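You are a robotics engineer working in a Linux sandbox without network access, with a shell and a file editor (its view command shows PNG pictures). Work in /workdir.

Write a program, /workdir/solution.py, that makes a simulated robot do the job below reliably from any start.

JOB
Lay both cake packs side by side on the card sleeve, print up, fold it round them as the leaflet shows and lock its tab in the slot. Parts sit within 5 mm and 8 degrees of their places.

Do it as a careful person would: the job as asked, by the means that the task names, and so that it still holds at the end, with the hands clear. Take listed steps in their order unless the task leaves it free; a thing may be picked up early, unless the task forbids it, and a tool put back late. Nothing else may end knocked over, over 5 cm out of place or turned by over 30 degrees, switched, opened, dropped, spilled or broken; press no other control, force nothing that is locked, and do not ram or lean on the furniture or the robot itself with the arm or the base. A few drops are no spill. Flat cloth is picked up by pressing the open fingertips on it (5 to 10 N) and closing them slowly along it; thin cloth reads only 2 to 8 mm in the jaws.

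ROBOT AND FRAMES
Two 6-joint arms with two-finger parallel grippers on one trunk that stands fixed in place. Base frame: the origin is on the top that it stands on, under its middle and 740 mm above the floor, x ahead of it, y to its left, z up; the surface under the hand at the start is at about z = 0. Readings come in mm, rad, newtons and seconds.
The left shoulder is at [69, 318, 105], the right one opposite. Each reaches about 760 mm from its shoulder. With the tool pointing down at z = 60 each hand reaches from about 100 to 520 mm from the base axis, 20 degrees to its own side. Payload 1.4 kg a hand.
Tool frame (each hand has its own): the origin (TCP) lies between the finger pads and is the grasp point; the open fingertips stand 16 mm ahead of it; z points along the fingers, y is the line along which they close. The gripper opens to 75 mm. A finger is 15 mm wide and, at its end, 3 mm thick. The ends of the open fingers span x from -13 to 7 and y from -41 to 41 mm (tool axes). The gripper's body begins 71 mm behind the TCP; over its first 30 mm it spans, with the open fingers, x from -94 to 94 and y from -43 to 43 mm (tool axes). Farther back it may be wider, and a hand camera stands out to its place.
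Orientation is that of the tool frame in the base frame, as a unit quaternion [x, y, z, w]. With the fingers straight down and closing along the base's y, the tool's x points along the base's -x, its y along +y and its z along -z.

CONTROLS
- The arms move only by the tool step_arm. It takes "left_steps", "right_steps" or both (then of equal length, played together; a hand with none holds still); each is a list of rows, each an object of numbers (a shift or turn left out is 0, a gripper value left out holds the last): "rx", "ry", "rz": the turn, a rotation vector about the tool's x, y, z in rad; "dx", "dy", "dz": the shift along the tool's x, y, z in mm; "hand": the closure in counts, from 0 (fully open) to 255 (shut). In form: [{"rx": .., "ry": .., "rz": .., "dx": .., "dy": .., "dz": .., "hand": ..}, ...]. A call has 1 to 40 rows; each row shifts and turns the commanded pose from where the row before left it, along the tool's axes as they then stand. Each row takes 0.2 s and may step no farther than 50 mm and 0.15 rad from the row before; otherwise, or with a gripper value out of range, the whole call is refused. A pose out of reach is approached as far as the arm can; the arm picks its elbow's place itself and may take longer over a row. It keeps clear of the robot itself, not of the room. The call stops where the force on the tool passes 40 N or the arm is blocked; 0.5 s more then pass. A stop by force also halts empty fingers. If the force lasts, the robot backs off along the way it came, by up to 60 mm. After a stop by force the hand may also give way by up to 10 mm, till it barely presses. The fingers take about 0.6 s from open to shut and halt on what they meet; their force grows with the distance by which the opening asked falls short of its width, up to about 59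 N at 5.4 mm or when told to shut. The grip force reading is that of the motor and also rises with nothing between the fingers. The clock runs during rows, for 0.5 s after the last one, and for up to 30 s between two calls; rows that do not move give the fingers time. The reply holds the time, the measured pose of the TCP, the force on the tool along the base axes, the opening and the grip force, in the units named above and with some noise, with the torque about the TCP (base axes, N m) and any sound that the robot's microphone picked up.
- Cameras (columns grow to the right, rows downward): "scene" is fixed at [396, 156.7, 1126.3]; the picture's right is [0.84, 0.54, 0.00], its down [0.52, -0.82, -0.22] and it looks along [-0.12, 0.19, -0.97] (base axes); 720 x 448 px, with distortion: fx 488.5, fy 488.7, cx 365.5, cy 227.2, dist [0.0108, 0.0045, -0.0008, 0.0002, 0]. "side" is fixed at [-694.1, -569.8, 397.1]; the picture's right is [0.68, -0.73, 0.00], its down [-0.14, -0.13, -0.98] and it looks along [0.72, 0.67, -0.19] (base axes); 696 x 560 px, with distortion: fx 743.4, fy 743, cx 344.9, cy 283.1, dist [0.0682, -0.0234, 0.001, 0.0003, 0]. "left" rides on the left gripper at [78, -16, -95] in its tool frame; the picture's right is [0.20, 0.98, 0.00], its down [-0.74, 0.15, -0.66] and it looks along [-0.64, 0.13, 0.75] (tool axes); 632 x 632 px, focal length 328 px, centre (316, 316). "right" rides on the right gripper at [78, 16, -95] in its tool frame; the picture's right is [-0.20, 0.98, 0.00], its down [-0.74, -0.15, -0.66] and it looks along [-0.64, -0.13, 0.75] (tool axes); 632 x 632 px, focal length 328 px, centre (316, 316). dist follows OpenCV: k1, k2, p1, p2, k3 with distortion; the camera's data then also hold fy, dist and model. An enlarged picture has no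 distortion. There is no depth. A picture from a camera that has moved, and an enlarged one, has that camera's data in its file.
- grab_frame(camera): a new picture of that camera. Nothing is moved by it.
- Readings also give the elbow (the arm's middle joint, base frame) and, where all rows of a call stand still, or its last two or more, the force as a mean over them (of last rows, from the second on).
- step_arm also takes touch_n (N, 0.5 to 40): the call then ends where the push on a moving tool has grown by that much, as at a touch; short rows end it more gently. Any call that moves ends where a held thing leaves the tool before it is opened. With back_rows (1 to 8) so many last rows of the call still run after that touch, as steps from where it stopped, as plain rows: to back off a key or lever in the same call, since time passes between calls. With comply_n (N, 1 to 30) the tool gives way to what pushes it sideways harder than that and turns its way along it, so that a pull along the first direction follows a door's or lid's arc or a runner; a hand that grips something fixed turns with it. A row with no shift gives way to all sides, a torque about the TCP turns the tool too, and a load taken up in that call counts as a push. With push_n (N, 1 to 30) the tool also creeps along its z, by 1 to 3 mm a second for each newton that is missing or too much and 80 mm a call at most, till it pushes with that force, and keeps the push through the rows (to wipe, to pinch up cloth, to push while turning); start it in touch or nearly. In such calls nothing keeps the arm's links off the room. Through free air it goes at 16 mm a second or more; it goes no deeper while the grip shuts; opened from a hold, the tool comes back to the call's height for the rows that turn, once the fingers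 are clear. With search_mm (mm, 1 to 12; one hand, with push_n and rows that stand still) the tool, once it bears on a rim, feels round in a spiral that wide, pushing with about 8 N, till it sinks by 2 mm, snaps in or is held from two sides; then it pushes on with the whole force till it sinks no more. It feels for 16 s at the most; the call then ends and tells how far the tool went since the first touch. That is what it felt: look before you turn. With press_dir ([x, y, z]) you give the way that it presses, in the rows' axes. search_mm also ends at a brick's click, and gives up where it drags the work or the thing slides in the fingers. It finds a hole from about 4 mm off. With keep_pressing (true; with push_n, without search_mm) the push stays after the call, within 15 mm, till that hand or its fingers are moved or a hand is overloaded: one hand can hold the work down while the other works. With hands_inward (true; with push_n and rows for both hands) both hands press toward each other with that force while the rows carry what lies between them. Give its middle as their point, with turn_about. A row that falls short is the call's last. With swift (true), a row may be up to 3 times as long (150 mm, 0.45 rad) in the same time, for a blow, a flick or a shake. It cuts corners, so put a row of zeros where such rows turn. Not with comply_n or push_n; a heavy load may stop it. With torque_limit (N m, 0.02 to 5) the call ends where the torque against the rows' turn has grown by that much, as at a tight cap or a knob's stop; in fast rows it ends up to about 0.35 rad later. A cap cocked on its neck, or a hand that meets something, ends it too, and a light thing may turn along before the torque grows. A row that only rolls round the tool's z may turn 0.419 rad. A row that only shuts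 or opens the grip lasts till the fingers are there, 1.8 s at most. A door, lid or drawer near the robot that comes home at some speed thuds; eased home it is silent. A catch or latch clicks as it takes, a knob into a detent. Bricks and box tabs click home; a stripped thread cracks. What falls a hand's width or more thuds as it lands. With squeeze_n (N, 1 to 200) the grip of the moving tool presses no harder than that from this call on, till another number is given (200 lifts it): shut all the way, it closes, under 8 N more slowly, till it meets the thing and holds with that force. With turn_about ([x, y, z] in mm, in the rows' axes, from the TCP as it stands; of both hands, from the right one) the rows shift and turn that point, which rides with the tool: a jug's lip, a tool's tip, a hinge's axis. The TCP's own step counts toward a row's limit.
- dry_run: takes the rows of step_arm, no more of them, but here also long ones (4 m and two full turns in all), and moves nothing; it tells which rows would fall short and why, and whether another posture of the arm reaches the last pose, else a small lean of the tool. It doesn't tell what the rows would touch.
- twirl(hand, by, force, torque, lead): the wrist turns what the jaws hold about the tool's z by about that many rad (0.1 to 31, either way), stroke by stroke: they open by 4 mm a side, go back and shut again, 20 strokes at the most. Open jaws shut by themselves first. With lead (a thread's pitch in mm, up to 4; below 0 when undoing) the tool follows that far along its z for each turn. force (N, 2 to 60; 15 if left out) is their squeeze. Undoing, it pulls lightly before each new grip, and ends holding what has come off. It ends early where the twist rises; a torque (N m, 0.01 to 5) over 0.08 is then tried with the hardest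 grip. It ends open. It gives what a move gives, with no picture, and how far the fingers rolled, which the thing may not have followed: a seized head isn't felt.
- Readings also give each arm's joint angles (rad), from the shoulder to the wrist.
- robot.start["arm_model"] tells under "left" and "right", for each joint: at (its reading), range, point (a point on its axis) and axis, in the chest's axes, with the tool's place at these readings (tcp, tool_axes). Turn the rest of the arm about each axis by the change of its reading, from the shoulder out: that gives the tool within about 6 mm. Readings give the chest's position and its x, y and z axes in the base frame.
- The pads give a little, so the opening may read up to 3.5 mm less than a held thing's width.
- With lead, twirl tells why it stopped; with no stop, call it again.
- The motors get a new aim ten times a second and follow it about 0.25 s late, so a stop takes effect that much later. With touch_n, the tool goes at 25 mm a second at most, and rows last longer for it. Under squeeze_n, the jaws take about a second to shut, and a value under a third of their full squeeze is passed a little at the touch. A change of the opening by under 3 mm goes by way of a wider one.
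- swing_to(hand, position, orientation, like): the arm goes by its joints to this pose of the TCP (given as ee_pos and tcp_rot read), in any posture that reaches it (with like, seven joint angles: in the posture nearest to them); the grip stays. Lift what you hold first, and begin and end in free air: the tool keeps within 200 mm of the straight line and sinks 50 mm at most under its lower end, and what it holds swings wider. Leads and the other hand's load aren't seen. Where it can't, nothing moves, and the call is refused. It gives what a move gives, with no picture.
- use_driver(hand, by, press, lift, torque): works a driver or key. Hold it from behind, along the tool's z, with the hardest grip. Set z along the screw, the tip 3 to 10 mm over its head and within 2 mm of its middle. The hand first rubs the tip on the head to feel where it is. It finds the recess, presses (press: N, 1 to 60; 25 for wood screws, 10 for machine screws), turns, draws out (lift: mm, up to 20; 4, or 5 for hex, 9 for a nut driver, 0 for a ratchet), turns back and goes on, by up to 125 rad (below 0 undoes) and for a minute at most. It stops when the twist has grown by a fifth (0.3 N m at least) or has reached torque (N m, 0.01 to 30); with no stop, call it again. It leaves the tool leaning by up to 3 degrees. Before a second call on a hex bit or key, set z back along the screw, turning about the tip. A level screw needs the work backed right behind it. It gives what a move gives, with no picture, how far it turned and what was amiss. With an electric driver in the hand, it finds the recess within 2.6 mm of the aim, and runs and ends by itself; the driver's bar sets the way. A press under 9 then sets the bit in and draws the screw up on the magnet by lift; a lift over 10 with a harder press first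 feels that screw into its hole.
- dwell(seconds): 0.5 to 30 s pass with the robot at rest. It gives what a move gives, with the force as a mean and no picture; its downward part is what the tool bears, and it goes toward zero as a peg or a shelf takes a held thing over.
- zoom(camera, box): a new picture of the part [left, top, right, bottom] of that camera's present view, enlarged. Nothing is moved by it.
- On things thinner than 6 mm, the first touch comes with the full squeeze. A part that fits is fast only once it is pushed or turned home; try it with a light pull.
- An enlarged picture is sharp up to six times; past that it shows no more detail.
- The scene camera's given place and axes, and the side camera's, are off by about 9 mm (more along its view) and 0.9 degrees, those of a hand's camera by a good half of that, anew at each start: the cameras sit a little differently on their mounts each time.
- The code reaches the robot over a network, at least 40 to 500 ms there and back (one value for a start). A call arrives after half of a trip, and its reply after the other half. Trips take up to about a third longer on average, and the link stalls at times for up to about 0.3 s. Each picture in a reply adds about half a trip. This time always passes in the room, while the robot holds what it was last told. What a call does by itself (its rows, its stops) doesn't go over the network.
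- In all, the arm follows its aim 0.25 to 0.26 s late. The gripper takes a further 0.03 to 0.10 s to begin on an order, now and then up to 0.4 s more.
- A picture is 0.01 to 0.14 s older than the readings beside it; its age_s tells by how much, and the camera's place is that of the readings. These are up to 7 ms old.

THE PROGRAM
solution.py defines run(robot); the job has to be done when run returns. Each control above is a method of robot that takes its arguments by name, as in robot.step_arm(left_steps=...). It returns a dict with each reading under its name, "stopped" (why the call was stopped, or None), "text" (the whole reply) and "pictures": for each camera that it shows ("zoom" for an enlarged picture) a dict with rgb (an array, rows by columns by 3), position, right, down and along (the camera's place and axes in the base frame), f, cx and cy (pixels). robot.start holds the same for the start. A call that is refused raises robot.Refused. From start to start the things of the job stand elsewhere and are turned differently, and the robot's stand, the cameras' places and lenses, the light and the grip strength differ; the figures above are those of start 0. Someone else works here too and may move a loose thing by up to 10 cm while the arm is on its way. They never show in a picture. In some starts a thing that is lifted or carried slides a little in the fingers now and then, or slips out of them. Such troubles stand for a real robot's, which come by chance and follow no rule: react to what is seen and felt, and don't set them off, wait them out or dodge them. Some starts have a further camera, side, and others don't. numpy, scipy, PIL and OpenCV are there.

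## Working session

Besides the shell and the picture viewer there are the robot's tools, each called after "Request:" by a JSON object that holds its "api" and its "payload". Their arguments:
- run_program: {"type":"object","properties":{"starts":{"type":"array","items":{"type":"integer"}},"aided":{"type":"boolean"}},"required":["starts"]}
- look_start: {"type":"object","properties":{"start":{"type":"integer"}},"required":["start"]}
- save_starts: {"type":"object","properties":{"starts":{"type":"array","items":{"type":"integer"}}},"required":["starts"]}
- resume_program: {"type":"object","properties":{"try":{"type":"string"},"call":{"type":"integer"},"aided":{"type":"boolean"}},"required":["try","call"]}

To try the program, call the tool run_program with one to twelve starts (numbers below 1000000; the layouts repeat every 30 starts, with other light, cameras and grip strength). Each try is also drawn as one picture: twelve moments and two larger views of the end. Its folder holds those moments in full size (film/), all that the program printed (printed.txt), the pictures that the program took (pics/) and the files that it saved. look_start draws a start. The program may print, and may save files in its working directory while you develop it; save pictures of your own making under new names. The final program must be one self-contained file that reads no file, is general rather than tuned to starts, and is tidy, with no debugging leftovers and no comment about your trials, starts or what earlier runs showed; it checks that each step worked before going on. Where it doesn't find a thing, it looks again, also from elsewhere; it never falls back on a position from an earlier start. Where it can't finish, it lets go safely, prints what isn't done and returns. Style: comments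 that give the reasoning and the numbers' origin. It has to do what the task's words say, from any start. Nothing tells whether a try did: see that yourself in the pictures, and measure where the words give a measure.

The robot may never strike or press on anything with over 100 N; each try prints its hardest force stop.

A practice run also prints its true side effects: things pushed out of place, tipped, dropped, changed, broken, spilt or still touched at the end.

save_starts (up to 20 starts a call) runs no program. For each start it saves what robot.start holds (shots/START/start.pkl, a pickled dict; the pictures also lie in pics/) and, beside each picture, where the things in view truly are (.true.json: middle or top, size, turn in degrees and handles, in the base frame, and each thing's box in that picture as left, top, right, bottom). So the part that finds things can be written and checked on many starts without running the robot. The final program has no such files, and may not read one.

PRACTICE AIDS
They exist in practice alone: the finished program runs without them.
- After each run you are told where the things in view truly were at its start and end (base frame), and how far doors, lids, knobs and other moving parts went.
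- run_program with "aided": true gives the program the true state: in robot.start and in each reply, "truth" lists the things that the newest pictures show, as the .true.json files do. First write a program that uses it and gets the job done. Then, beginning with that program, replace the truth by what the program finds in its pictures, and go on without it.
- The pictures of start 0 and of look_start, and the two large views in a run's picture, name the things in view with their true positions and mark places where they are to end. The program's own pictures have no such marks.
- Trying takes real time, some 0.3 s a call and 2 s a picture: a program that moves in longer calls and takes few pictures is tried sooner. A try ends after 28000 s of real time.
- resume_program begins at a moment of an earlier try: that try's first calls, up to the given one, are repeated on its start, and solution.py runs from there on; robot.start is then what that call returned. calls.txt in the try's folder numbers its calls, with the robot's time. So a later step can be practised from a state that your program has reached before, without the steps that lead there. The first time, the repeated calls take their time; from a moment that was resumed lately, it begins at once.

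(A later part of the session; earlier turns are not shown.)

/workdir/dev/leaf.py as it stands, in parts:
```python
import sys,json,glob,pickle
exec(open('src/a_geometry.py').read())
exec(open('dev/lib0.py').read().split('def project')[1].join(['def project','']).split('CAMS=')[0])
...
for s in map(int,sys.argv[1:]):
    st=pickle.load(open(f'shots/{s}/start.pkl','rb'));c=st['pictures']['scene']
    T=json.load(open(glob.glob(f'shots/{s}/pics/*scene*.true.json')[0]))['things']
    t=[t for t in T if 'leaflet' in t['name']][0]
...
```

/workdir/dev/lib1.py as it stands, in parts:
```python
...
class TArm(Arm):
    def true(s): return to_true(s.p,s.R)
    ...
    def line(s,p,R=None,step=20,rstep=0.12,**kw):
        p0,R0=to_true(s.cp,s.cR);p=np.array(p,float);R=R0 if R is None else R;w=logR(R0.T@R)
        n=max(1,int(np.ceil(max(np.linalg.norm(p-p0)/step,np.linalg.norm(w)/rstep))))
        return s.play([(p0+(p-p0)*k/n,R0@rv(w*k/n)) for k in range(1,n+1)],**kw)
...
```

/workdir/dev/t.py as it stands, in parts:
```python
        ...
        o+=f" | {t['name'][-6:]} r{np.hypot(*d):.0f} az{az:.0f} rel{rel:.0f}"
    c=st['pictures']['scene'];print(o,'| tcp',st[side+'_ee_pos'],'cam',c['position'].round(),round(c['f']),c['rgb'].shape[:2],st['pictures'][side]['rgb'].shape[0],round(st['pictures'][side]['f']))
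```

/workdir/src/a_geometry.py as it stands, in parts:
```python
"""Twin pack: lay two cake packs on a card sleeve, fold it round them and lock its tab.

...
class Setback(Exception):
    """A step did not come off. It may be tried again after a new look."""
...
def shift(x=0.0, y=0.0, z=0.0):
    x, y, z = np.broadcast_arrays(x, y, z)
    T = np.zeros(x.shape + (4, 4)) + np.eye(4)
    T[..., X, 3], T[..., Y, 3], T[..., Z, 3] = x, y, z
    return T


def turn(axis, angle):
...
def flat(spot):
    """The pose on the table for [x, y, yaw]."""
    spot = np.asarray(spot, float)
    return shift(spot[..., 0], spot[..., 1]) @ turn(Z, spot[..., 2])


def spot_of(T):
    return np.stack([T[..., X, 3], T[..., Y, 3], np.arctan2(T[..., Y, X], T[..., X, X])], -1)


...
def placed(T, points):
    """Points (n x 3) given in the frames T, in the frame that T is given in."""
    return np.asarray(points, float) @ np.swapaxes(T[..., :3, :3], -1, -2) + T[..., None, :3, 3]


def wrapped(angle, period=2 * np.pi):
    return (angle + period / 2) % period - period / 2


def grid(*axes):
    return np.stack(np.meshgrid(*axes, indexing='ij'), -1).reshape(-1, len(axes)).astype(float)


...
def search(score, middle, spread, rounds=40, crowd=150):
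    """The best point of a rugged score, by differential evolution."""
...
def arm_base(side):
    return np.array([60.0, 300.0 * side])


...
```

View /workdir/view/a.jpg

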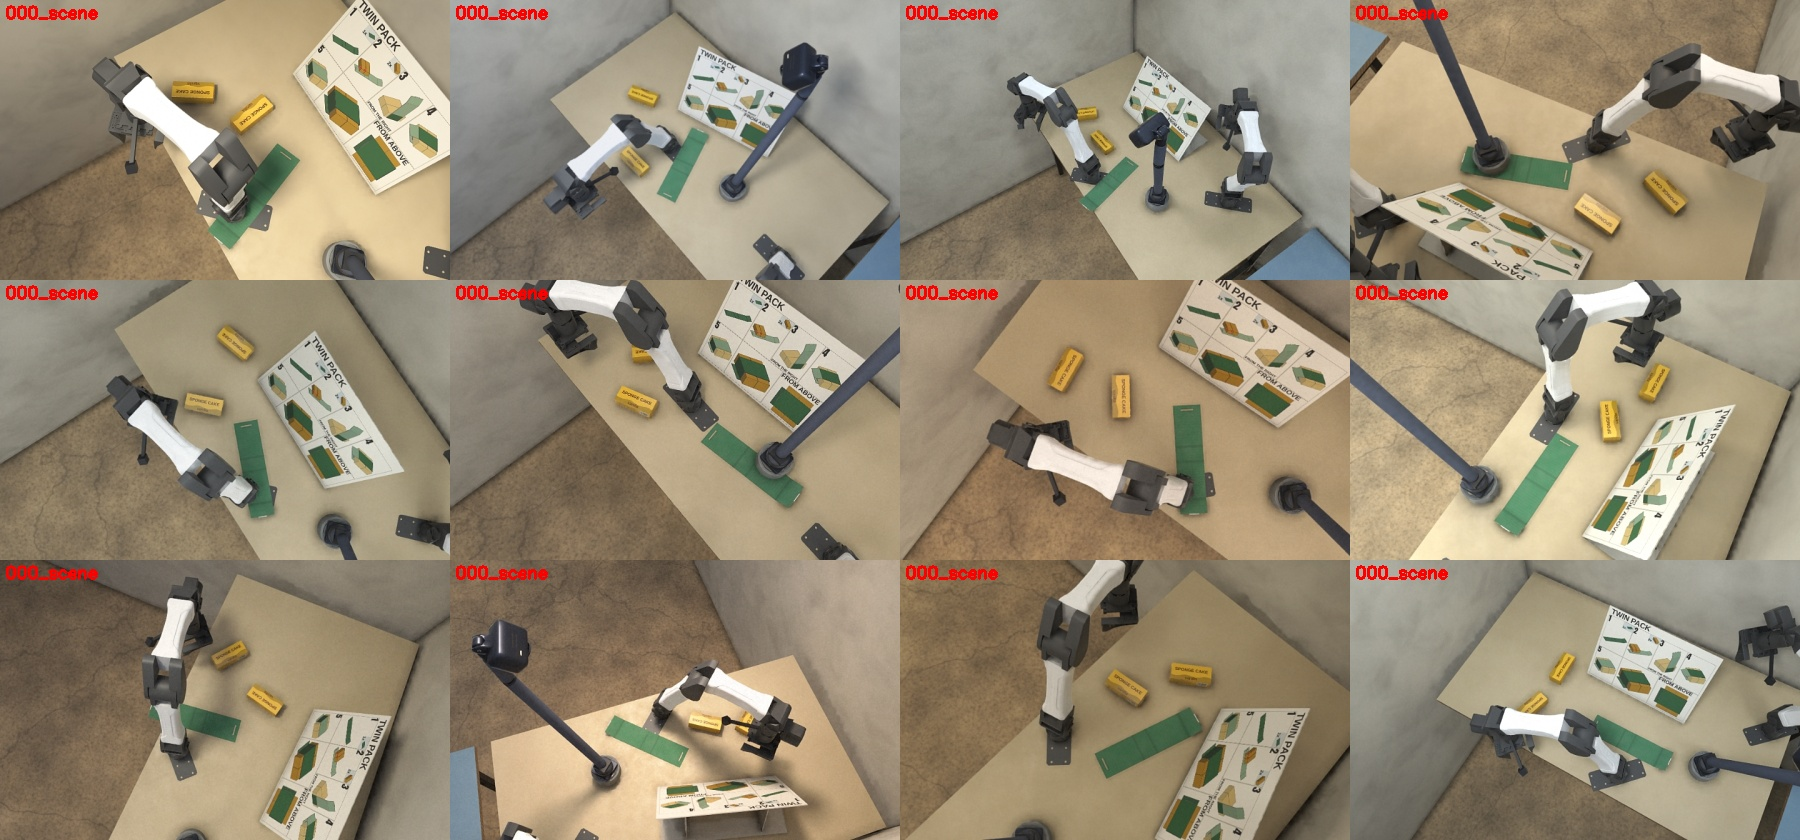

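```bash
cd /workdir; cat > src/b_things.py <<'EOF'


# ---------------------------------------------------------------------------- the things

# The sleeve's frame lies under the middle of its base panel, with x toward the hinges.
# Its panels are base, side wall, top and tab wall; all sizes are measured on the parts.
PANELS = np.array([121.0, 43.6, 106.9, 41.0])
CARD_WIDTH, CARD = 80.0, 2.0
FLAT_FOLDS = rad([0.0, 0.0, 20.0])      # the tab wall comes slightly raised
SLEEVE_ENDS = (-60.5, 252.0)
SLOT = -46.5
PACK = np.array([120.0, 50.0, 40.0])
PACK_PLACES = np.array([32.5, -17.5])   # touching, between the side wall and the slot

# Sleeve and packs as six boxes, and the thing (0 sleeve, 1 and 2 packs) that each belongs to.
BOX_HALF = np.array([[length, CARD_WIDTH, CARD] for length in PANELS] + [PACK, PACK]) / 2
BOX_THING = np.array([0, 0, 0, 0, 1, 2])
GREEN, YELLOW = 0, 1
BOX_COLOUR = np.minimum(BOX_THING, YELLOW)
CORNERS = grid([-1, 1], [-1, 1], [-1, 1])

# The leaflet is a 420 x 306 mm sheet that leans at 60 degrees; its stand reaches 193 mm back.
# Its frame lies at the middle of the lower edge, with y pointing to the back.
LEAFLET_FACE = turn(X, rad(60))
LEAFLET_CORNERS = np.array([[-210, 0, 0], [210, 0, 0], [210, 306, 0], [-210, 306, 0]])
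# Spots of the print (across, up the sheet) that are green, yellow and blank.
LEAFLET_PRINT = (
    [(90, 42), (165, 42), (90, 90), (165, 90), (127, 67), (-25, 93), (-59, 51), (-66, 88),
     (12, 97), (-152, 194), (-180, 183), (-124, 206), (165, 213), (-179, 64), (73, 181)],
    [(110, 110), (155, 110), (110, 21), (155, 21), (1, 51), (-25, 44), (28, 60), (-75, 197),
     (-17, 261)],
    [(58, 70), (195, 77), (-152, 140), (-52, 155), (141, 158), (-159, 233), (41, 246),
     (-152, 22), (41, 291), (141, 255), (35, 20), (-105, 110)])


def panel_frames(folds):
    """The middles of the four panels in the sleeve's frame, for three hinge angles."""
    T = shift(np.zeros(folds.shape[:-1]), 0, CARD / 2)
    frames = [T]
    for i in range(3):
        T = T @ shift(PANELS[i] / 2) @ turn(Y, -folds[..., i]) @ shift(PANELS[i + 1] / 2)
        frames.append(T)
    return np.stack(frames, -3)


def leaflet_distance(points, leaflet):
    """Distance from the wedge that the leaflet and its stand take up."""
    x, y, z = np.moveaxis(placed(inv(flat(leaflet)), points), -1, 0)
    beside = np.abs(x) - 210
    before = np.maximum(np.maximum(z * 0.5 - y * 0.866, y - 193), z - 265)
    return np.where((beside > 0) & (before > 0), np.hypot(beside, before),
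                    np.maximum(beside, before))


# ------------------------------------------------------------------------------ pictures

class Picture:
    """A camera's picture, its lens and its colours as they differ from the table's."""

    def __init__(self, data):
        self.given = shift(*data['position'])
        axes = np.array([data['right'], data['down'], data['along']]).T
        self.given[:3, :3] = Rotation.from_matrix(axes).as_matrix()
        self.focal = np.array([data['f'], data.get('fy') or data['f']])
        self.centre = np.array([data['cx'], data['cy']]) - 0.5
        self.distortion = np.zeros(5) if data.get('dist') is None else np.array(data['dist'])
        self.rgb = np.asarray(data['rgb'], np.float32)
        self.size = np.array(self.rgb.shape[1::-1])

    def pixels(self, camera, points):
        """Where points show when the camera has this pose; far outside if behind it."""
        P = placed(inv(camera), points)
        depth = P[..., Z]
        x, y = (np.clip(P[..., i] / np.maximum(depth, 1), -2, 2) for i in (X, Y))
        k1, k2, p1, p2, k3 = self.distortion
        r2 = x * x + y * y
        g = 1 + r2 * (k1 + r2 * (k2 + r2 * k3))
        uv = np.stack([x * g + 2 * p1 * x * y + p2 * (r2 + 2 * x * x),
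                       y * g + 2 * p2 * x * y + p1 * (r2 + 2 * y * y)], -1)
        return np.where(((depth > 10) & (r2 < 2.2))[..., None], uv * self.focal + self.centre, -999)

    def shows(self, uv, border=0):
        return ((uv >= border) & (uv <= self.size - 1 - border)).all(-1)

    def at(self, image, uv, outside=0):
        ij = np.clip(np.rint(uv).astype(int), 0, self.size - 1)
        return np.where(self.shows(uv), image[ij[..., 1], ij[..., 0]], outside)

    def sort_colours(self, camera, table_points):
        """Colour ratios don't change with shade, and the table's take out the camera's cast."""
        red, green, blue = cv2.split(cv2.GaussianBlur(self.rgb, (0, 0), 0.8) + 4)
        maps = np.log(green / red), np.log(green / blue), (red + green + blue) / 3
        uv = self.pixels(camera, table_points)
        u, v, light = (self.at(m, uv) for m in maps)
        beige = (u > -0.25) & (u < 0.08) & (v > 0.08) & (v < 0.36) & (light > 45)
        if beige.sum() < 10:
            raise Setback('the picture shows no table')
        beige &= light > 0.75 * np.median(light[beige])
        u0, v0, light0 = (np.median(m[beige]) for m in (u, v, light))
        u, v, self.light = maps[0] - u0, maps[1] - v0, maps[2] / light0
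        # Against the table the card has u = 0.5, a pack v = 0.3 to 0.9, the floor u = -0.08.
        self.hue = np.stack([u, v])
        self.mask = np.stack([(u > 0.3) & (v > -0.15), (v > 0.27) & (u < 0.12)])
        self.dark = (self.light < 0.5) & ~self.mask.any(0) & (v < -0.04)
        # These are linear in the share that a thing has of a pixel, so they don't shift edges.
        red, green, blue = cv2.split(self.rgb)
        self.tint = np.stack([green - np.exp(u0) * red, green - np.exp(v0) * blue]) / light0
        return self

    def blot(self, camera, outline):
        """A mask of what a flat or convex thing with these corners covers."""
        mask = np.zeros(self.light.shape, np.uint8)
        between = np.linspace(0, 1, 12)[:, None, None, None]
        points = between * outline[:, None] + (1 - between) * outline
        uv = self.pixels(camera, points.reshape(-1, 3))
        uv = uv[uv[:, 0] > -999]
        if len(uv):
            cv2.fillConvexPoly(mask, cv2.convexHull(uv.astype(np.int32)), 1)
        return mask > 0


def on_table(xy, height=0.0):
    return np.concatenate([xy, np.full(xy.shape[:-1] + (1,), height)], -1)


def softened(mask, pixels=1.5):
    return cv2.GaussianBlur(mask.astype(np.float32), (0, 0), pixels)


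def leaflet_blot(picture, camera, leaflet):
    return picture.blot(camera, placed(flat(leaflet) @ LEAFLET_FACE, LEAFLET_CORNERS))


def find_leaflet(picture, camera, near=None):
    """The leaflet's spot, by its print, and the share of the print that matches there."""
    u, v = picture.hue
    green, yellow = picture.mask[GREEN] | (u > 0.25) & (v > -0.12), picture.mask[YELLOW]
    blank = (v < -0.05) & (u < 0.2) & (picture.light > 0.55)
    spots = on_table(np.concatenate(LEAFLET_PRINT).astype(float))
    kinds = np.repeat(range(3), [len(s) for s in LEAFLET_PRINT])

    def scorer(blur):
        maps = [softened(m, blur) for m in (green, yellow, blank)]

        def score(leaflet):
            face = flat(leaflet) @ LEAFLET_FACE
            uv = picture.pixels(camera, placed(face, spots))
            shares = [picture.at(m, uv[:, kinds == k]).mean(-1) for k, m in enumerate(maps)]
            facing = ((camera[:3, 3] - face[:, :3, 3]) * face[:, :3, Z]).sum(-1) > 0
            return np.cbrt(np.prod(shares, 0)) * facing
        return score

    if near is None:
        # Its green drawings lie low on the sheet, so green spots tell where to try.
        xy = grid(np.arange(-650, 750, 24), np.arange(-750, 750, 24))
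        xy = xy[picture.at(softened(green, 4), picture.pixels(camera, on_table(xy, 60))) > 0.3]
        yaw = rad(np.arange(0, 360, 6))
        tried = flat(np.c_[np.repeat(xy, len(yaw), 0), np.tile(yaw, len(xy))])
        tried = spot_of(np.concatenate([tried @ shift(-127, -33), tried @ shift(25, -46)]))
        if not len(tried):
            return np.zeros(3), 0.0
        near = tried[np.argsort(-scorer(4)(tried))[:4]]
    sharp = scorer(1.5)
    return max((search(sharp, spot, [15, 15, 0.08], 20, 60) for spot in np.atleast_2d(near)),
               key=lambda found: found[1])


class Table:
    """The table top: a rectangle given by the normals of its edges and their offsets."""

    def __init__(self, picture, camera, leaflet):
        u, v = (softened(hue) for hue in picture.hue)
        beige = np.exp(-np.minimum(u, 0) ** 2 / 0.003 - np.maximum(u, 0) ** 2 / 0.006
                       - v ** 2 / 0.008)
        vote = np.where(beige > 0.4, 1.0, np.where(v < -0.05, -0.4, -1.0))
        vote[picture.dark | picture.mask.any(0) | leaflet_blot(picture, camera, leaflet)] = 0
        steps = np.arange(-1000, 1000, 8)
        cells, middle, best = on_table(grid(steps, steps)), len(steps) // 2, -np.inf
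        votes = picture.at(vote, picture.pixels(camera, cells), -0.03).astype(np.float32)
        votes = votes.reshape(len(steps), -1)
        for degrees in range(90):
            turned = cv2.warpAffine(votes, cv2.getRotationMatrix2D((middle, middle), -degrees, 1),
                                    votes.shape, borderValue=-0.03)
            # The mast stands on the table, so the rectangle is grown from the origin.
            ends = [[middle - 15, middle + 15], [middle - 15, middle + 15]]
            for axis in (0, 1) * 3:
                low, high = ends[1 - axis]
                sums = np.cumsum(np.moveaxis(turned, axis, 0)[:, low:high].sum(1))
                ends[axis] = [sums[:middle].argmin() + 1, sums[middle:].argmax() + middle + 1]
            total = turned[slice(*ends[0]), slice(*ends[1])].sum()
            if total > best:
                best, (x, y) = total, (np.array(ends) - middle - 0.5) * 8
                axes = turn(Z, rad(degrees))[:2, :2].T
                self.normals = np.concatenate([axes, -axes])
                self.offsets = np.array([x[1], y[1], -x[0], -y[0]])

    def inside(self, xy):
        """How far points lie inside each of the four edges."""
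        return self.offsets - xy[..., :2] @ self.normals.T


def find_oblong(picture, camera, colour, size, ignored):
    """The spot of the best oblong of this colour and size, and the share of it that shows."""
    mask = picture.mask[colour] & ~ignored
    if colour == YELLOW:
        mask = (picture.hue[1] > 0.17) & (picture.hue[0] < 0.1) & ~ignored & (
            softened(mask, 6) > 0.02)
    bare = (np.abs(picture.hue) < 0.1).all(0) & ~picture.dark & ~ignored
    fill, out = softened(mask) - 0.7 * softened(bare), softened(mask)
    half = np.asarray(size) / 2
    inner = grid(np.linspace(-0.92, 0.92, 14), [-0.75, -0.25, 0.25, 0.75], [1]) * half
    rim = np.r_[grid(np.linspace(-1, 1, 10), [-1, 1], [0]), grid([-1, 1], [-0.6, 0, 0.6], [0])]
    # A tall thing's sides show too, so its rim is looked for that much farther out.
    rim *= half + 5 + 0.4 * half[Z]

    def score(spots):
        T = flat(spots) @ shift(z=half[Z])
        return (picture.at(fill, picture.pixels(camera, placed(T, inner))).mean(-1)
                - 0.5 * picture.at(out, picture.pixels(camera, placed(T, rim))).mean(-1))

    xy = grid(np.arange(-500, 750, 16), np.arange(-850, 850, 16))
    xy = xy[picture.at(out, picture.pixels(camera, on_table(xy, size[Z]))) > 0.5]
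    if not len(xy):
        return np.zeros(3), 0.0
    yaw = rad(np.arange(0, 180, 10))
    tried = np.c_[np.repeat(xy, len(yaw), 0), np.tile(yaw, len(xy))]
    return search(score, tried[score(tried).argmax()], [15, 15, 0.1], 20, 60)


def slot_showing(picture, camera, sleeve):
    """How clearly a sleeve at this spot shows a bright slot with green card on both sides."""
    across = grid(np.arange(-78, -28, 0.5), np.linspace(-14, 14, 9), [CARD])
    uv = picture.pixels(camera, placed(flat(sleeve), across))
    green = picture.at(picture.hue[GREEN], uv).reshape(-1, 9).mean(1)
    beside = np.minimum(green[:-28], green[28:])
    return float((beside - green[14:-14])[beside > 0.3].max(initial=0))
EOF
cat > dev/survey.py <<'EOF'
import sys,json,glob,pickle,time
for f in 'a_geometry','b_things': exec(open(f'src/{f}.py').read())
np.set_printoptions(precision=2,suppress=True,linewidth=170)
ims=[];save={}
S=list(map(int,sys.argv[1:])) or sorted(int(d.split('/')[1]) for d in glob.glob('shots/*'))
for s in S:
    st=pickle.load(open(f'shots/{s}/start.pkl','rb'));p=Picture(st['pictures']['scene']);C=p.given
    T=json.load(open(glob.glob(f'shots/{s}/pics/*scene*.true.json')[0]))['things']
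    t0=time.time()
    p.sort_colours(C,on_table(grid(np.arange(-200,300,12),np.arange(-300,300,12))))
    leaf,q=find_leaflet(p,C);t1=time.time();tb=Table(p,C,leaf);t2=time.time()
    ign=cv2.dilate(leaflet_blot(p,C,leaf).astype('B'),np.ones((5,5),'B'))>0
    sl,sq=find_oblong(p,C,GREEN,[313,80,2],ign)
    cand=[spot_of(flat(sl)@turn(Z,a)@shift(-96)) for a in(0,np.pi)];sh=[slot_showing(p,C,c) for c in cand];sl=cand[np.argmax(sh)]
    packs=[]
    for k in range(2):
        pk,pq=find_oblong(p,C,YELLOW,PACK,ign);packs.append((pk,pq));ign=ign|p.blot(C,placed(flat(pk)@shift(z=20),CORNERS*(PACK/2+4)))
    o=f'{s:2d} t {t1-t0:.1f} {t2-t1:.1f} {time.time()-t2:.1f} leaf {q:.2f}'
    err=lambda a,t,per=2*np.pi:np.r_[a[:2]-t[:2],np.degrees(wrapped(a[2]-t[2],per))].round().astype(int)
    for t in T:
        tt=np.r_[t['centre'][:2],rad(t.get('yaw',0))]
        if 'leaflet' in t['name']: o+=f" L{err(leaf,spot_of(flat(tt)@shift(0,-96)))}"
        if t['name']=='card sleeve': o+=f" S{err(sl,tt)} {sq:.2f} {np.round(sh,2)}"
        if t['name']=='cake pack':
            pk,pq=min(packs,key=lambda a:norm(a[0][:2]-tt[:2]));o+=f" P{err(pk,tt,np.pi)} {pq:.2f}"
    side=1 if np.mean([a[0][1] for a in packs if a[1]>0.1]+[sl[1]])>0 else -1
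    print(o,np.degrees(np.arctan2(*tb.normals[0,::-1])).round(),tb.inside(arm_base(side)).round())
    save[s]=dict(leaf=leaf,normals=tb.normals,offsets=tb.offsets,side=side,T=T)
    im=p.rgb[...,::-1].astype('B').copy()
    def poly(P,c):
        P=np.concatenate([np.linspace(P[i-1],P[i],30) for i in range(len(P))]);uv=p.pixels(C,P)
        for a,b in zip(uv,uv[1:]):
            if min(a[0],b[0])>-900: cv2.line(im,tuple(a.astype(int)),tuple(b.astype(int)),c,2)
    poly(placed(flat(leaf)@LEAFLET_FACE,LEAFLET_CORNERS),(255,0,255))
    n,o=tb.normals,tb.offsets;poly(on_table(np.array([n[i]*o[i]+n[i-1]*o[i-1] for i in range(4)])),(0,0,255))
    cv2.putText(im,str(s),(5,35),0,1.2,(0,255,255),3);ims.append(cv2.resize(im,(360,224),interpolation=cv2.INTER_AREA))
while len(ims)%5: ims.append(0*ims[0])
cv2.imwrite('view/a.jpg',np.vstack([np.hstack(ims[i:i+5]) for i in range(0,len(ims),5)]))
if len(S)>40: pickle.dump(save,open('dev/survey.pkl','wb'))
EOF
python3 dev/survey.py
```

```text
 0 t 0.2 0.1 0.2 leaf 0.85 S[-13   0   0] 0.95 [0.27 0.  ] P[-14   1  -1] 0.98 P[-12   2   1] 0.97 L[-14  -6   0] 14.0 [865. 383. 871. 585.]
 1 t 0.2 0.1 0.2 leaf 0.94 S[0 8 0] 0.98 [0.   0.33] P[ 3  4 -4] 0.86 P[-4  3  0] 1.00 L[-7  7  1] 45.0 [725.  90. 531. 502.]
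 2 t 0.2 0.1 0.1 leaf 0.99 S[-121 -149  180] 0.87 [0. 0.] P[-3 10  1] 0.95 P[-6  5  2] 0.48 L[-8  9  1] 46.0 [699.  87. 421. 649.]
 3 t 0.2 0.1 0.1 leaf 0.54 S[47  3  1] 0.80 [0.08 0.  ] P[23 -5 -3] 0.81 P[ 26  35 -68] 0.73 L[53  2  0] 45.0 [669.  58. 683. 694.]
 4 t 0.2 0.1 0.1 leaf 0.97 S[-12 -28   0] 0.96 [0.22 0.  ] P[-30 -18 -13] 0.51 P[-37 -62  89] 0.45 L[-13 -27   0] 46.0 [587.  79. 693. 737.]
 5 t 0.2 0.1 0.1 leaf 0.93 S[  8 -10   0] 0.95 [0.   0.19] P[7 1 3] 0.76 P[13 -4  1] 0.90 0.0 [248. 720. 472. 512.]
 6 t 0.2 0.1 0.2 leaf 0.99 S[ -4 -10   0] 0.99 [0.24 0.  ] P[-13 -13  -3] 0.86 P[-16 -33  54] 0.64 L[ -2 -10   1] 46.0 [595.  87. 613. 745.]
 7 t 0.1 0.1 0.2 leaf 0.97 S[-1 18  0] 0.98 [0.01 0.27] P[ 0 13  0] 0.98 P[ 1 14  1] 0.97 L[-5 11 -1] 45.0 [717.  98. 523. 638.]
 8 t 0.2 0.1 0.1 leaf 0.99 S[-6 -1  0] 0.98 [0.   0.24] P[-10   1  -1] 0.99 P[-8 -5  1] 0.98 L[-8 -2  1] 45.0 [693.  90. 491. 646.]
 9 t 0.2 0.1 0.1 leaf 0.97 S[ 0 17  0] 0.97 [0.31 0.  ] P[ 3 17  1] 0.99 P[ 3 16 -1] 1.00 L[ 0 11  1] 44.0 [728. 694. 416. 706.]
10 t 0.2 0.1 0.1 leaf 0.96 S[-22  44   0] 0.96 [0.   0.24] P[-35  42  -1] 0.16 P[-15  39   4] 0.54 L[-25  37   0] 44.0 [720. 126. 576. 626.]
11 t 0.1 0.1 0.2 leaf 0.82 S[3 5 0] 0.98 [0.   0.19] P[0 1 0] 0.97 P[1 1 1] 0.94 L[-2  4  0] 45.0 [709.  82. 539. 710.]
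12 t 0.2 0.1 0.2 leaf 0.86 S[ 7 10  1] 0.95 [0.   0.17] P[6 7 1] 0.98 P[0 7 2] 0.92 L[1 7 2] 46.0 [715.  87. 533. 649.]
13 t 0.1 0.1 0.2 leaf 0.97 S[11  9  0] 0.99 [0.   0.32] P[ 3  5 -1] 0.99 P[6 6 1] 1.00 L[4 9 0] 45.0 [709.  82. 531. 662.]
14 t 0.2 0.1 0.1 leaf 0.99 S[ -1 -12   0] 0.65 [0.   0.35] P[ -5 -19   1] 1.00 P[ -4 -21   2] 0.97 L[ -7 -20   1] 68.0 [399. 379. 689. 661.]
15 t 0.1 0.1 0.1 leaf 0.83 S[-11   0   1] 0.89 [0.   0.32] P[-5  6  0] 0.98 P[-3  3  1] 0.99 L[-7  1  0] 80.0 [690. 163. 558. 845.]
16 t 0.2 0.1 0.2 leaf 0.94 S[-12 -14   0] 0.97 [0.  0.3] P[-2 -8  3] 0.15 P[ -7 -12   1] 1.00 L[ -8 -10   0] 45.0 [685.  82. 547. 678.]
17 t 0.2 0.1 0.1 leaf 0.97 S[-13  -1   0] 0.96 [0.   0.25] P[-12   5  -2] 0.90 P[-10   6   0] 0.99 L[-15   4   0] 45.0 [717.  98. 555. 638.]
18 t 0.1 0.1 0.1 leaf 0.86 S[23  1 -1] 0.97 [0.   0.19] P[23 -4  0] 0.96 P[25 -4  3] 0.87 L[18 -6  0] 68.0 [527. 939. 577. 797.]
19 t 0.2 0.1 0.1 leaf 0.99 S[-3 20  1] 0.84 [0.33 0.  ] P[-1 17  2] 0.97 P[ 13  23 -15] 0.75 0.0 [240. 720. 504. 480.]
20 t 0.1 0.1 0.1 leaf 0.97 S[-8 13  2] 0.85 [0.   0.31] P[-8  8  0] 0.99 P[-10  10  -1] 1.00 L[-11  12   0] 42.0 [671. 629. 273. 659.]
21 t 0.1 0.1 0.1 leaf 0.83 S[-1 -3  1] 0.92 [0.   0.18] P[-5 -9  0] 0.93 P[ -2 -12  -1] 0.97 L[-6 -3  1] 9.0 [ 674.  381. 1062.  811.]
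22 t 0.2 0.1 0.1 leaf 0.92 S[ 2 -3  0] 0.69 [0.25 0.  ] P[-1 -3  1] 0.98 P[-2  0  2] 0.97 L[0 1 1] 50.0 [688. 849. 536. 735.]
23 t 0.1 0.1 0.1 leaf 0.58 S[13 -7 -1] 0.97 [0.   0.25] P[ 12 -12   2] 0.93 P[  9 -31   1] 0.88 L[ 6 -5 -1] 55.0 [716. 113. 636. 751.]
24 t 0.1 0.1 0.1 leaf 0.96 S[-4 11  0] 0.99 [0.34 0.  ] P[ 2  7 -3] 0.95 P[ 1  7 -5] 0.74 L[-15  17   0] 34.0 [554. 621. 422. 659.]
25 t 0.2 0.1 0.1 leaf 0.86 S[-10 -16   0] 0.93 [0.   0.32] P[-21 -14   1] 1.00 P[-22 -17   1] 1.00 L[-21  -9   1] 45.0 [565.  82. 547. 630.]
26 t 0.1 0.1 0.1 leaf 0.99 S[24 -3  1] 0.98 [0.   0.31] P[21 -3  1] 0.99 P[22 -1  1] 0.96 L[22 -7  1] 46.0 [715.  63. 461. 777.]
27 t 0.1 0.1 0.1 leaf 0.87 S[  3 -12   0] 0.99 [0.31 0.  ] P[ 10 -15   0] 0.98 P[  5 -15   0] 0.99 L[ 2 -6  1] 45.0 [725.  66. 539. 726.]
28 t 0.2 0.1 0.2 leaf 0.76 S[17 -2 -1] 0.93 [0.   0.15] P[27  1  1] 0.94 P[28  2  0] 0.88 L[17 -4  0] 71.0 [693. 147. 619. 909.]
29 t 0.1 0.1 0.1 leaf 0.97 S[15  1  0] 0.99 [0.   0.32] P[ 7 -9  0] 1.00 P[ 3 -5  1] 1.00 L[3 0 1] 41.0 [602. 609. 286. 671.]
30 t 0.2 0.1 0.1 leaf 0.99 S[-7 -9  0] 0.97 [0.33 0.  ] P[ -5 -15  -1] 0.79 P[ -8 -10   1] 0.99 L[ -6 -17   1] 69.0 [582. 249. 602. 639.]
31 t 0.1 0.1 0.2 leaf 0.91 S[-10  22   0] 0.98 [0.   0.33] P[-12  22   0] 0.98 P[-12  23  -1] 0.89 L[-13  18   0] 86.0 [517. 739. 419. 837.]
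32 t 0.2 0.0 0.2 leaf 0.99 S[ -2 -14   0] 0.97 [0.   0.33] P[  4 -11   1] 0.95 P[ -1 -11  -7] 0.88 L[  0 -15   1] 45.0 [701.  74. 427. 662.]
33 t 0.2 0.1 0.2 leaf 1.00 S[ -8 -29   0] 0.82 [0.32 0.  ] P[-11 -24   0] 0.99 P[-12 -25   0] 0.95 L[-11 -26   1] 45.0 [573.  74. 427. 654.]
34 t 0.2 0.1 0.1 leaf 0.96 S[ -9 -10   0] 0.95 [0.21 0.  ] P[-29  -4  -9] 0.34 P[-11  -7  -3] 0.77 L[-10  -7   0] 45.0 [597.  90. 675. 726.]
35 t 0.2 0.1 0.2 leaf 0.84 S[10 -9  0] 0.95 [0.   0.24] P[13 -6  2] 0.98 P[16 -7  1] 0.90 0.0 [256. 784. 536. 520.]
36 t 0.2 0.1 0.1 leaf 0.63 S[-2 -4  1] 0.93 [0.15 0.  ] P[-13  -7  -2] 0.90 P[-27 -18 -19] 0.71 L[-9  0  1] 46.0 [587.  87. 669. 641.]
40 t 0.2 0.1 0.1 leaf 0.86 S[-17 -19   0] 0.96 [0.   0.22] P[ -7 -25  10] 0.58 P[-20 -14   1] 0.98 L[-15 -15   1] 46.0 [699.  87. 573. 721.]
44 t 0.1 0.1 0.1 leaf 0.91 S[-11  -9   0] 0.70 [0.   0.33] P[  1 -11   2] 0.79 P[-6 -6  1] 0.99 L[-13  -8   1] 59.0 [484. 645. 956. 451.]
45 t 0.2 0.1 0.1 leaf 0.96 S[23 -9  0] 0.87 [0.   0.31] P[ 24 -11  -3] 0.98 P[ 22 -12  -1] 0.98 L[ 12 -13  -1] 45.0 [725.  66. 515. 718.]
46 t 0.1 0.1 0.1 leaf 0.98 S[-5  2  1] 0.97 [0.   0.27] P[-2  0 -1] 0.92 P[-13   2  10] 0.85 L[-4 -2  1] 77.0 [690.  67. 646. 853.]
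49 t 0.2 0.1 0.1 leaf 0.96 S[ -4 -10   0] 0.85 [0.31 0.  ] P[-2 -9  0] 0.98 P[ 25 -38 -85] 0.46 0.0 [240. 696. 544. 480.]
50 t 0.2 0.1 0.2 leaf 0.99 S[-10 -11   0] 0.84 [0.   0.32] P[ -4 -14  -2] 0.99 P[  2 -12  -1] 1.00 L[ -7 -16  -1] 45.0 [709.  82. 499. 654.]
51 t 0.2 0.1 0.1 leaf 0.94 S[-1 -8  1] 0.98 [0.  0.3] P[ -1 -10  -1] 0.98 P[  1 -14  -2] 0.95 L[  0 -11   0] 17.0 [667. 351. 877. 537.]
52 t 0.1 0.1 0.1 leaf 0.96 S[6 2 0] 0.68 [0.29 0.  ] P[2 3 1] 0.99 P[3 3 1] 0.98 L[-2  5  0] 45.0 [709.  82. 331. 758.]
53 t 0.1 0.1 0.1 leaf 0.66 S[22  1 -1] 0.96 [0.   0.24] P[34 -6 11] 0.76 P[ 25 -20   4] 0.60 L[25  2 -1] 81.0 [ 626. 1008.  606.  928.]
54 t 0.2 0.1 0.1 leaf 0.99 S[-1 -9  1] 0.73 [0.33 0.01] P[ 3 -8 -7] 0.63 P[-2 -7 -2] 0.97 L[-10  -6   1] 44.0 [696.  78. 528. 642.]
57 t 0.1 0.1 0.1 leaf 0.90 S[ -9 -13   0] 0.97 [0.33 0.  ] P[ -6 -11   1] 0.98 P[ -8 -11   1] 0.97 L[ -7 -10   1] 45.0 [685.  82. 491. 654.]
58 t 0.2 0.1 0.2 leaf 0.99 S[ 8 -9  1] 0.82 [0.   0.32] P[ 7 -8  1] 0.99 P[ 7 -9  0] 0.99 L[  2 -12   0] 45.0 [709.  74. 459. 654.]
59 t 0.2 0.1 0.1 leaf 0.97 S[-133 -146 -179] 0.92 [0. 0.] P[ 5 -7 -3] 0.82 P[ 4 -4  0] 0.94 L[ 5 -7  1] 46.0 [739.  79. 549. 665.]
```

View /workdir/view/a.jpg

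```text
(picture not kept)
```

```bash
cd /workdir; python3 - <<'EOF'
s=open('src/b_things.py').read()
a=s.index("    def __init__(self, picture, camera, leaflet):");b=s.index("        steps = np.arange(-1000")
s=s[:a]+'''    def __init__(self, picture, camera, leaflet, standing):
        # The floor can be of the table's colour, but a sharp edge parts them. So the table is
        # the smooth beige that reaches in between the things that stand on it.
        u, v = (softened(hue) for hue in picture.hue)
        logs = np.log(cv2.GaussianBlur(picture.rgb, (0, 0), 1.5) + 8)
        slope = np.hypot(*np.gradient(logs, axis=(0, 1))).max(-1)
        sheet = leaflet_blot(picture, camera, leaflet)
        feet = placed(flat(leaflet), LEAFLET_CORNERS[:2])[:, :2]
        sure = picture.blot(camera, on_table(np.r_[feet, [[0, 0]], standing]))
        beige = (np.abs(u) < 0.1) & (v > -0.08) & (v < 0.14) & ~sheet
        smooth = beige & (slope < 0.007 + np.median(slope[beige & sure]))
        _, labels = cv2.connectedComponents(cv2.erode(smooth.astype(np.uint8), np.ones((4, 4))))
        seeds = np.bincount(labels[sure], minlength=labels.max() + 1) > 40
        grown = cv2.dilate((seeds[labels] & (labels > 0)).astype(np.uint8), np.ones((9, 9))) > 0
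        vote = np.where(grown, 1.0, -0.3)
        vote[picture.dark | picture.mask.any(0) | sheet] = 0
'''+s[b:]
open('src/b_things.py','w').write(s)
s=open('dev/survey.py').read()
s=s.replace("tb=Table(p,C,leaf);","").replace("    o=f'{s:2d}","    tb=Table(p,C,leaf,[a[0][:2] for a in packs])\n    o=f'{s:2d}")
open('dev/survey.py','w').write(s)
EOF
python3 dev/survey.py | awk '{printf "%s ", $1; n=split($0,a,"] "); print a[n-1]"]" a[n]}' | sed 's/P\[.*\] *[0-9.]* //' | cut -c1-70 | paste - -
```

```text
0 0.97 L[-14  -6   0]45.0 [693.  90. 563. 630.]	1 1.00 L[-7  7  1]59.0 [668. -19. 500. 467.]
2 0.48 L[-8  9  1]45.0 [701.  90. 427. 614.]	3 0.73 L[53  2  0]44.0 [664.  54. 624. 666.]
4 0.45 L[-13 -27   0]45.0 [573.  74. 691. 638.]	5 0.76 0.0 [248. 720. 448. 504.]
6 0.64 L[ -2 -10   1]24.0 [739.  -6. 453. 686.]	7 0.97 L[-5 11 -1]45.0 [709.  90. 523. 622.]
8 0.98 L[-8 -2  1]45.0 [693.  82. 491. 630.]	9 1.00 L[ 0 11  1]45.0 [709.  90. 355. 630.]
10 0.54 L[-25  37   0]45.0 [709. 130. 531. 574.]	11 0.94 L[-2  4  0]45.0 [701.  82. 539. 638.]
12 0.92 L[1 7 2]48.0 [701.  56. 539. 648.]	13 1.00 L[4 9 0]45.0 [701.  82. 531. 630.]
14 0.97 L[ -7 -20   1]58.0 [446. -88. 338. 608.]	15 0.99 L[-7  1  0]45.0 [701.  90. 483. 518.]
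16 1.00 L[ -8 -10   0]57.0 [672. -53. 496. 589.]	17 0.99 L[-15   4   0]55.0 [668.   1. 508. 695.]
18 0.87 L[18 -6  0]45.0 [613.  66. 619. 662.]	19 0.97 0.0 [240. 720. 480. 424.]
20 1.00 L[-11  12   0]45.0 [645.  98. 259. 614.]	21 0.97 L[-6 -3  1]0.0 [592. 440. 104. 784.]
22 0.97 L[0 1 1]45.0 [693.  82. 411. 622.]	23 0.88 L[ 6 -5 -1]44.0 [600.  62. 632. 642.]
24 0.74 L[-15  17   0]44.0 [576.  94. 488. 522.]	25 1.00 L[-21  -9   1]45.0 [557.  74. 547. 630.]
26 0.96 L[22 -7  1]46.0 [715.  55. 461. 665.]	27 0.99 L[ 2 -6  1]45.0 [685.  66. 539. 646.]
28 0.88 L[17 -4  0]44.0 [728.  70. 536. 650.]	29 1.00 L[3 0 1]45.0 [565.  66. 259. 638.]
30 0.99 L[ -6 -17   1]45.0 [685.  82. 571. 638.]	31 0.89 L[-13  18   0]46.0 [707. 103. 261. 625.]
32 0.88 L[  0 -15   1]45.0 [693.  74. 427. 638.]	33 0.95 L[-11 -26   1]41.0 [586.  49. 398. 607.]
34 0.77 L[-10  -7   0]45.0 [589.  82. 667. 622.]	35 0.98 0.0 [256. 728. 456. 504.]
36 0.71 L[-9  0  1]45.0 [581.  74. 643. 614.]	40 0.98 L[-15 -15   1]45.0 [677.  82. 571. 630.]
44 0.99 L[-13  -8   1]75.0 [435. -16. 373. 408.]	45 0.98 L[ 12 -13  -1]44.0 [704.  62. 512. 658.]
46 0.85 L[-4 -2  1]46.0 [699.  79. 533. 625.]	49 0.98 0.0 [240. 696. 488. 488.]
50 1.00 L[ -7 -16  -1]44.0 [688.  78. 504. 554.]	51 0.95 L[  0 -11   0]0.0 [608. 440. 112. 560.]
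52 0.98 L[-2  5  0]44.0 [704.  78. 328. 610.]	53 0.60 L[25  2 -1]44.0 [296.  62. 624. 450.]
54 0.97 L[-10  -6   1]44.0 [688.  78. 528. 618.]	57 0.97 L[ -7 -10   1]45.0 [677.  82. 491. 638.]
58 0.99 L[  2 -12   0]45.0 [693.  74. 459. 646.]	59 0.94 L[ 5 -7  1]45.0 [741.  74. 499. 638.]
```

View /workdir/view/a.jpg

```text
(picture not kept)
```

```bash
cd /workdir; python3 - <<'EOF'
s=open('src/b_things.py').read()
s=s.replace("np.r_[feet, [[0, 0]], standing]","np.r_[feet, standing, [[0, 0], [60, 300], [60, -300]]]").replace("slope < 0.007 +","slope < 0.009 +")
s=s.replace("vote = np.where(grown, 1.0, -0.3)","vote = np.where(grown | sure, 1.0, -0.3)").replace("vote[picture.dark | picture.mask.any(0) | sheet] = 0","vote[(picture.dark | picture.mask.any(0) | sheet) & ~sure] = 0")
open('src/b_things.py','w').write(s)
EOF
python3 dev/survey.py | awk '{printf "%s ", $1; n=split($0,a,"] "); print a[n]}' | cut -c1-50 | paste - - -
```

```text
0 45.0 [693.  98. 563. 630.]	1 46.0 [691.  87. 533. 497.]	2 45.0 [701.  90. 427. 614.]
3 44.0 [664.  54. 624. 666.]	4 45.0 [573.  74. 691. 638.]	5 0.90 0.0 [248. 720. 448. 504.]
6 24.0 [739.  -6. 453. 694.]	7 45.0 [709.  90. 523. 622.]	8 45.0 [693.  82. 491. 630.]
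9 45.0 [709.  90. 355. 630.]	10 44.0 [712. 126. 536. 578.]	11 45.0 [701.  82. 539. 638.]
12 47.0 [704.  67. 536. 645.]	13 46.0 [707.  79. 533. 633.]	14 43.0 [484.  66. 596. 662.]
15 45.0 [701.  90. 483. 518.]	16 45.0 [685.  74. 411. 630.]	17 55.0 [668.   1. 508. 695.]
18 44.0 [624.  70. 624. 658.]	19 0.75 0.0 [240. 720. 480. 424.]	20 45.0 [645.  98. 259. 622.]
21 0.0 [592. 440. 104. 784.]	22 45.0 [693.  82. 411. 630.]	23 44.0 [600.  70. 632. 642.]
24 44.0 [576.  94. 488. 522.]	25 45.0 [557.  74. 547. 630.]	26 46.0 [715.  55. 461. 665.]
27 45.0 [685.  66. 539. 646.]	28 44.0 [728.  70. 536. 658.]	29 45.0 [565.  66. 259. 638.]
30 45.0 [685.  82. 571. 646.]	31 45.0 [709. 106. 435. 622.]	32 45.0 [693.  74. 427. 646.]
33 40.0 [589.  53. 395. 611.]	34 46.0 [587.  87. 669. 625.]	35 0.90 0.0 [256. 728. 448. 504.]
36 45.0 [581.  74. 651. 622.]	40 46.0 [675.  79. 573. 641.]	44 44.0 [488.  86. 432. 426.]
45 44.0 [704.  62. 512. 658.]	46 46.0 [699.  79. 533. 633.]	49 0.46 0.0 [240. 696. 488. 488.]
50 44.0 [688.  78. 504. 554.]	51 0.0 [616. 448. 112. 560.]	52 45.0 [701.  82. 331. 630.]
53 44.0 [328.  62. 624. 450.]	54 44.0 [688.  78. 528. 634.]	57 45.0 [677.  82. 491. 646.]
58 45.0 [693.  74. 459. 646.]	59 46.0 [739.  79. 509. 641.]	
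```

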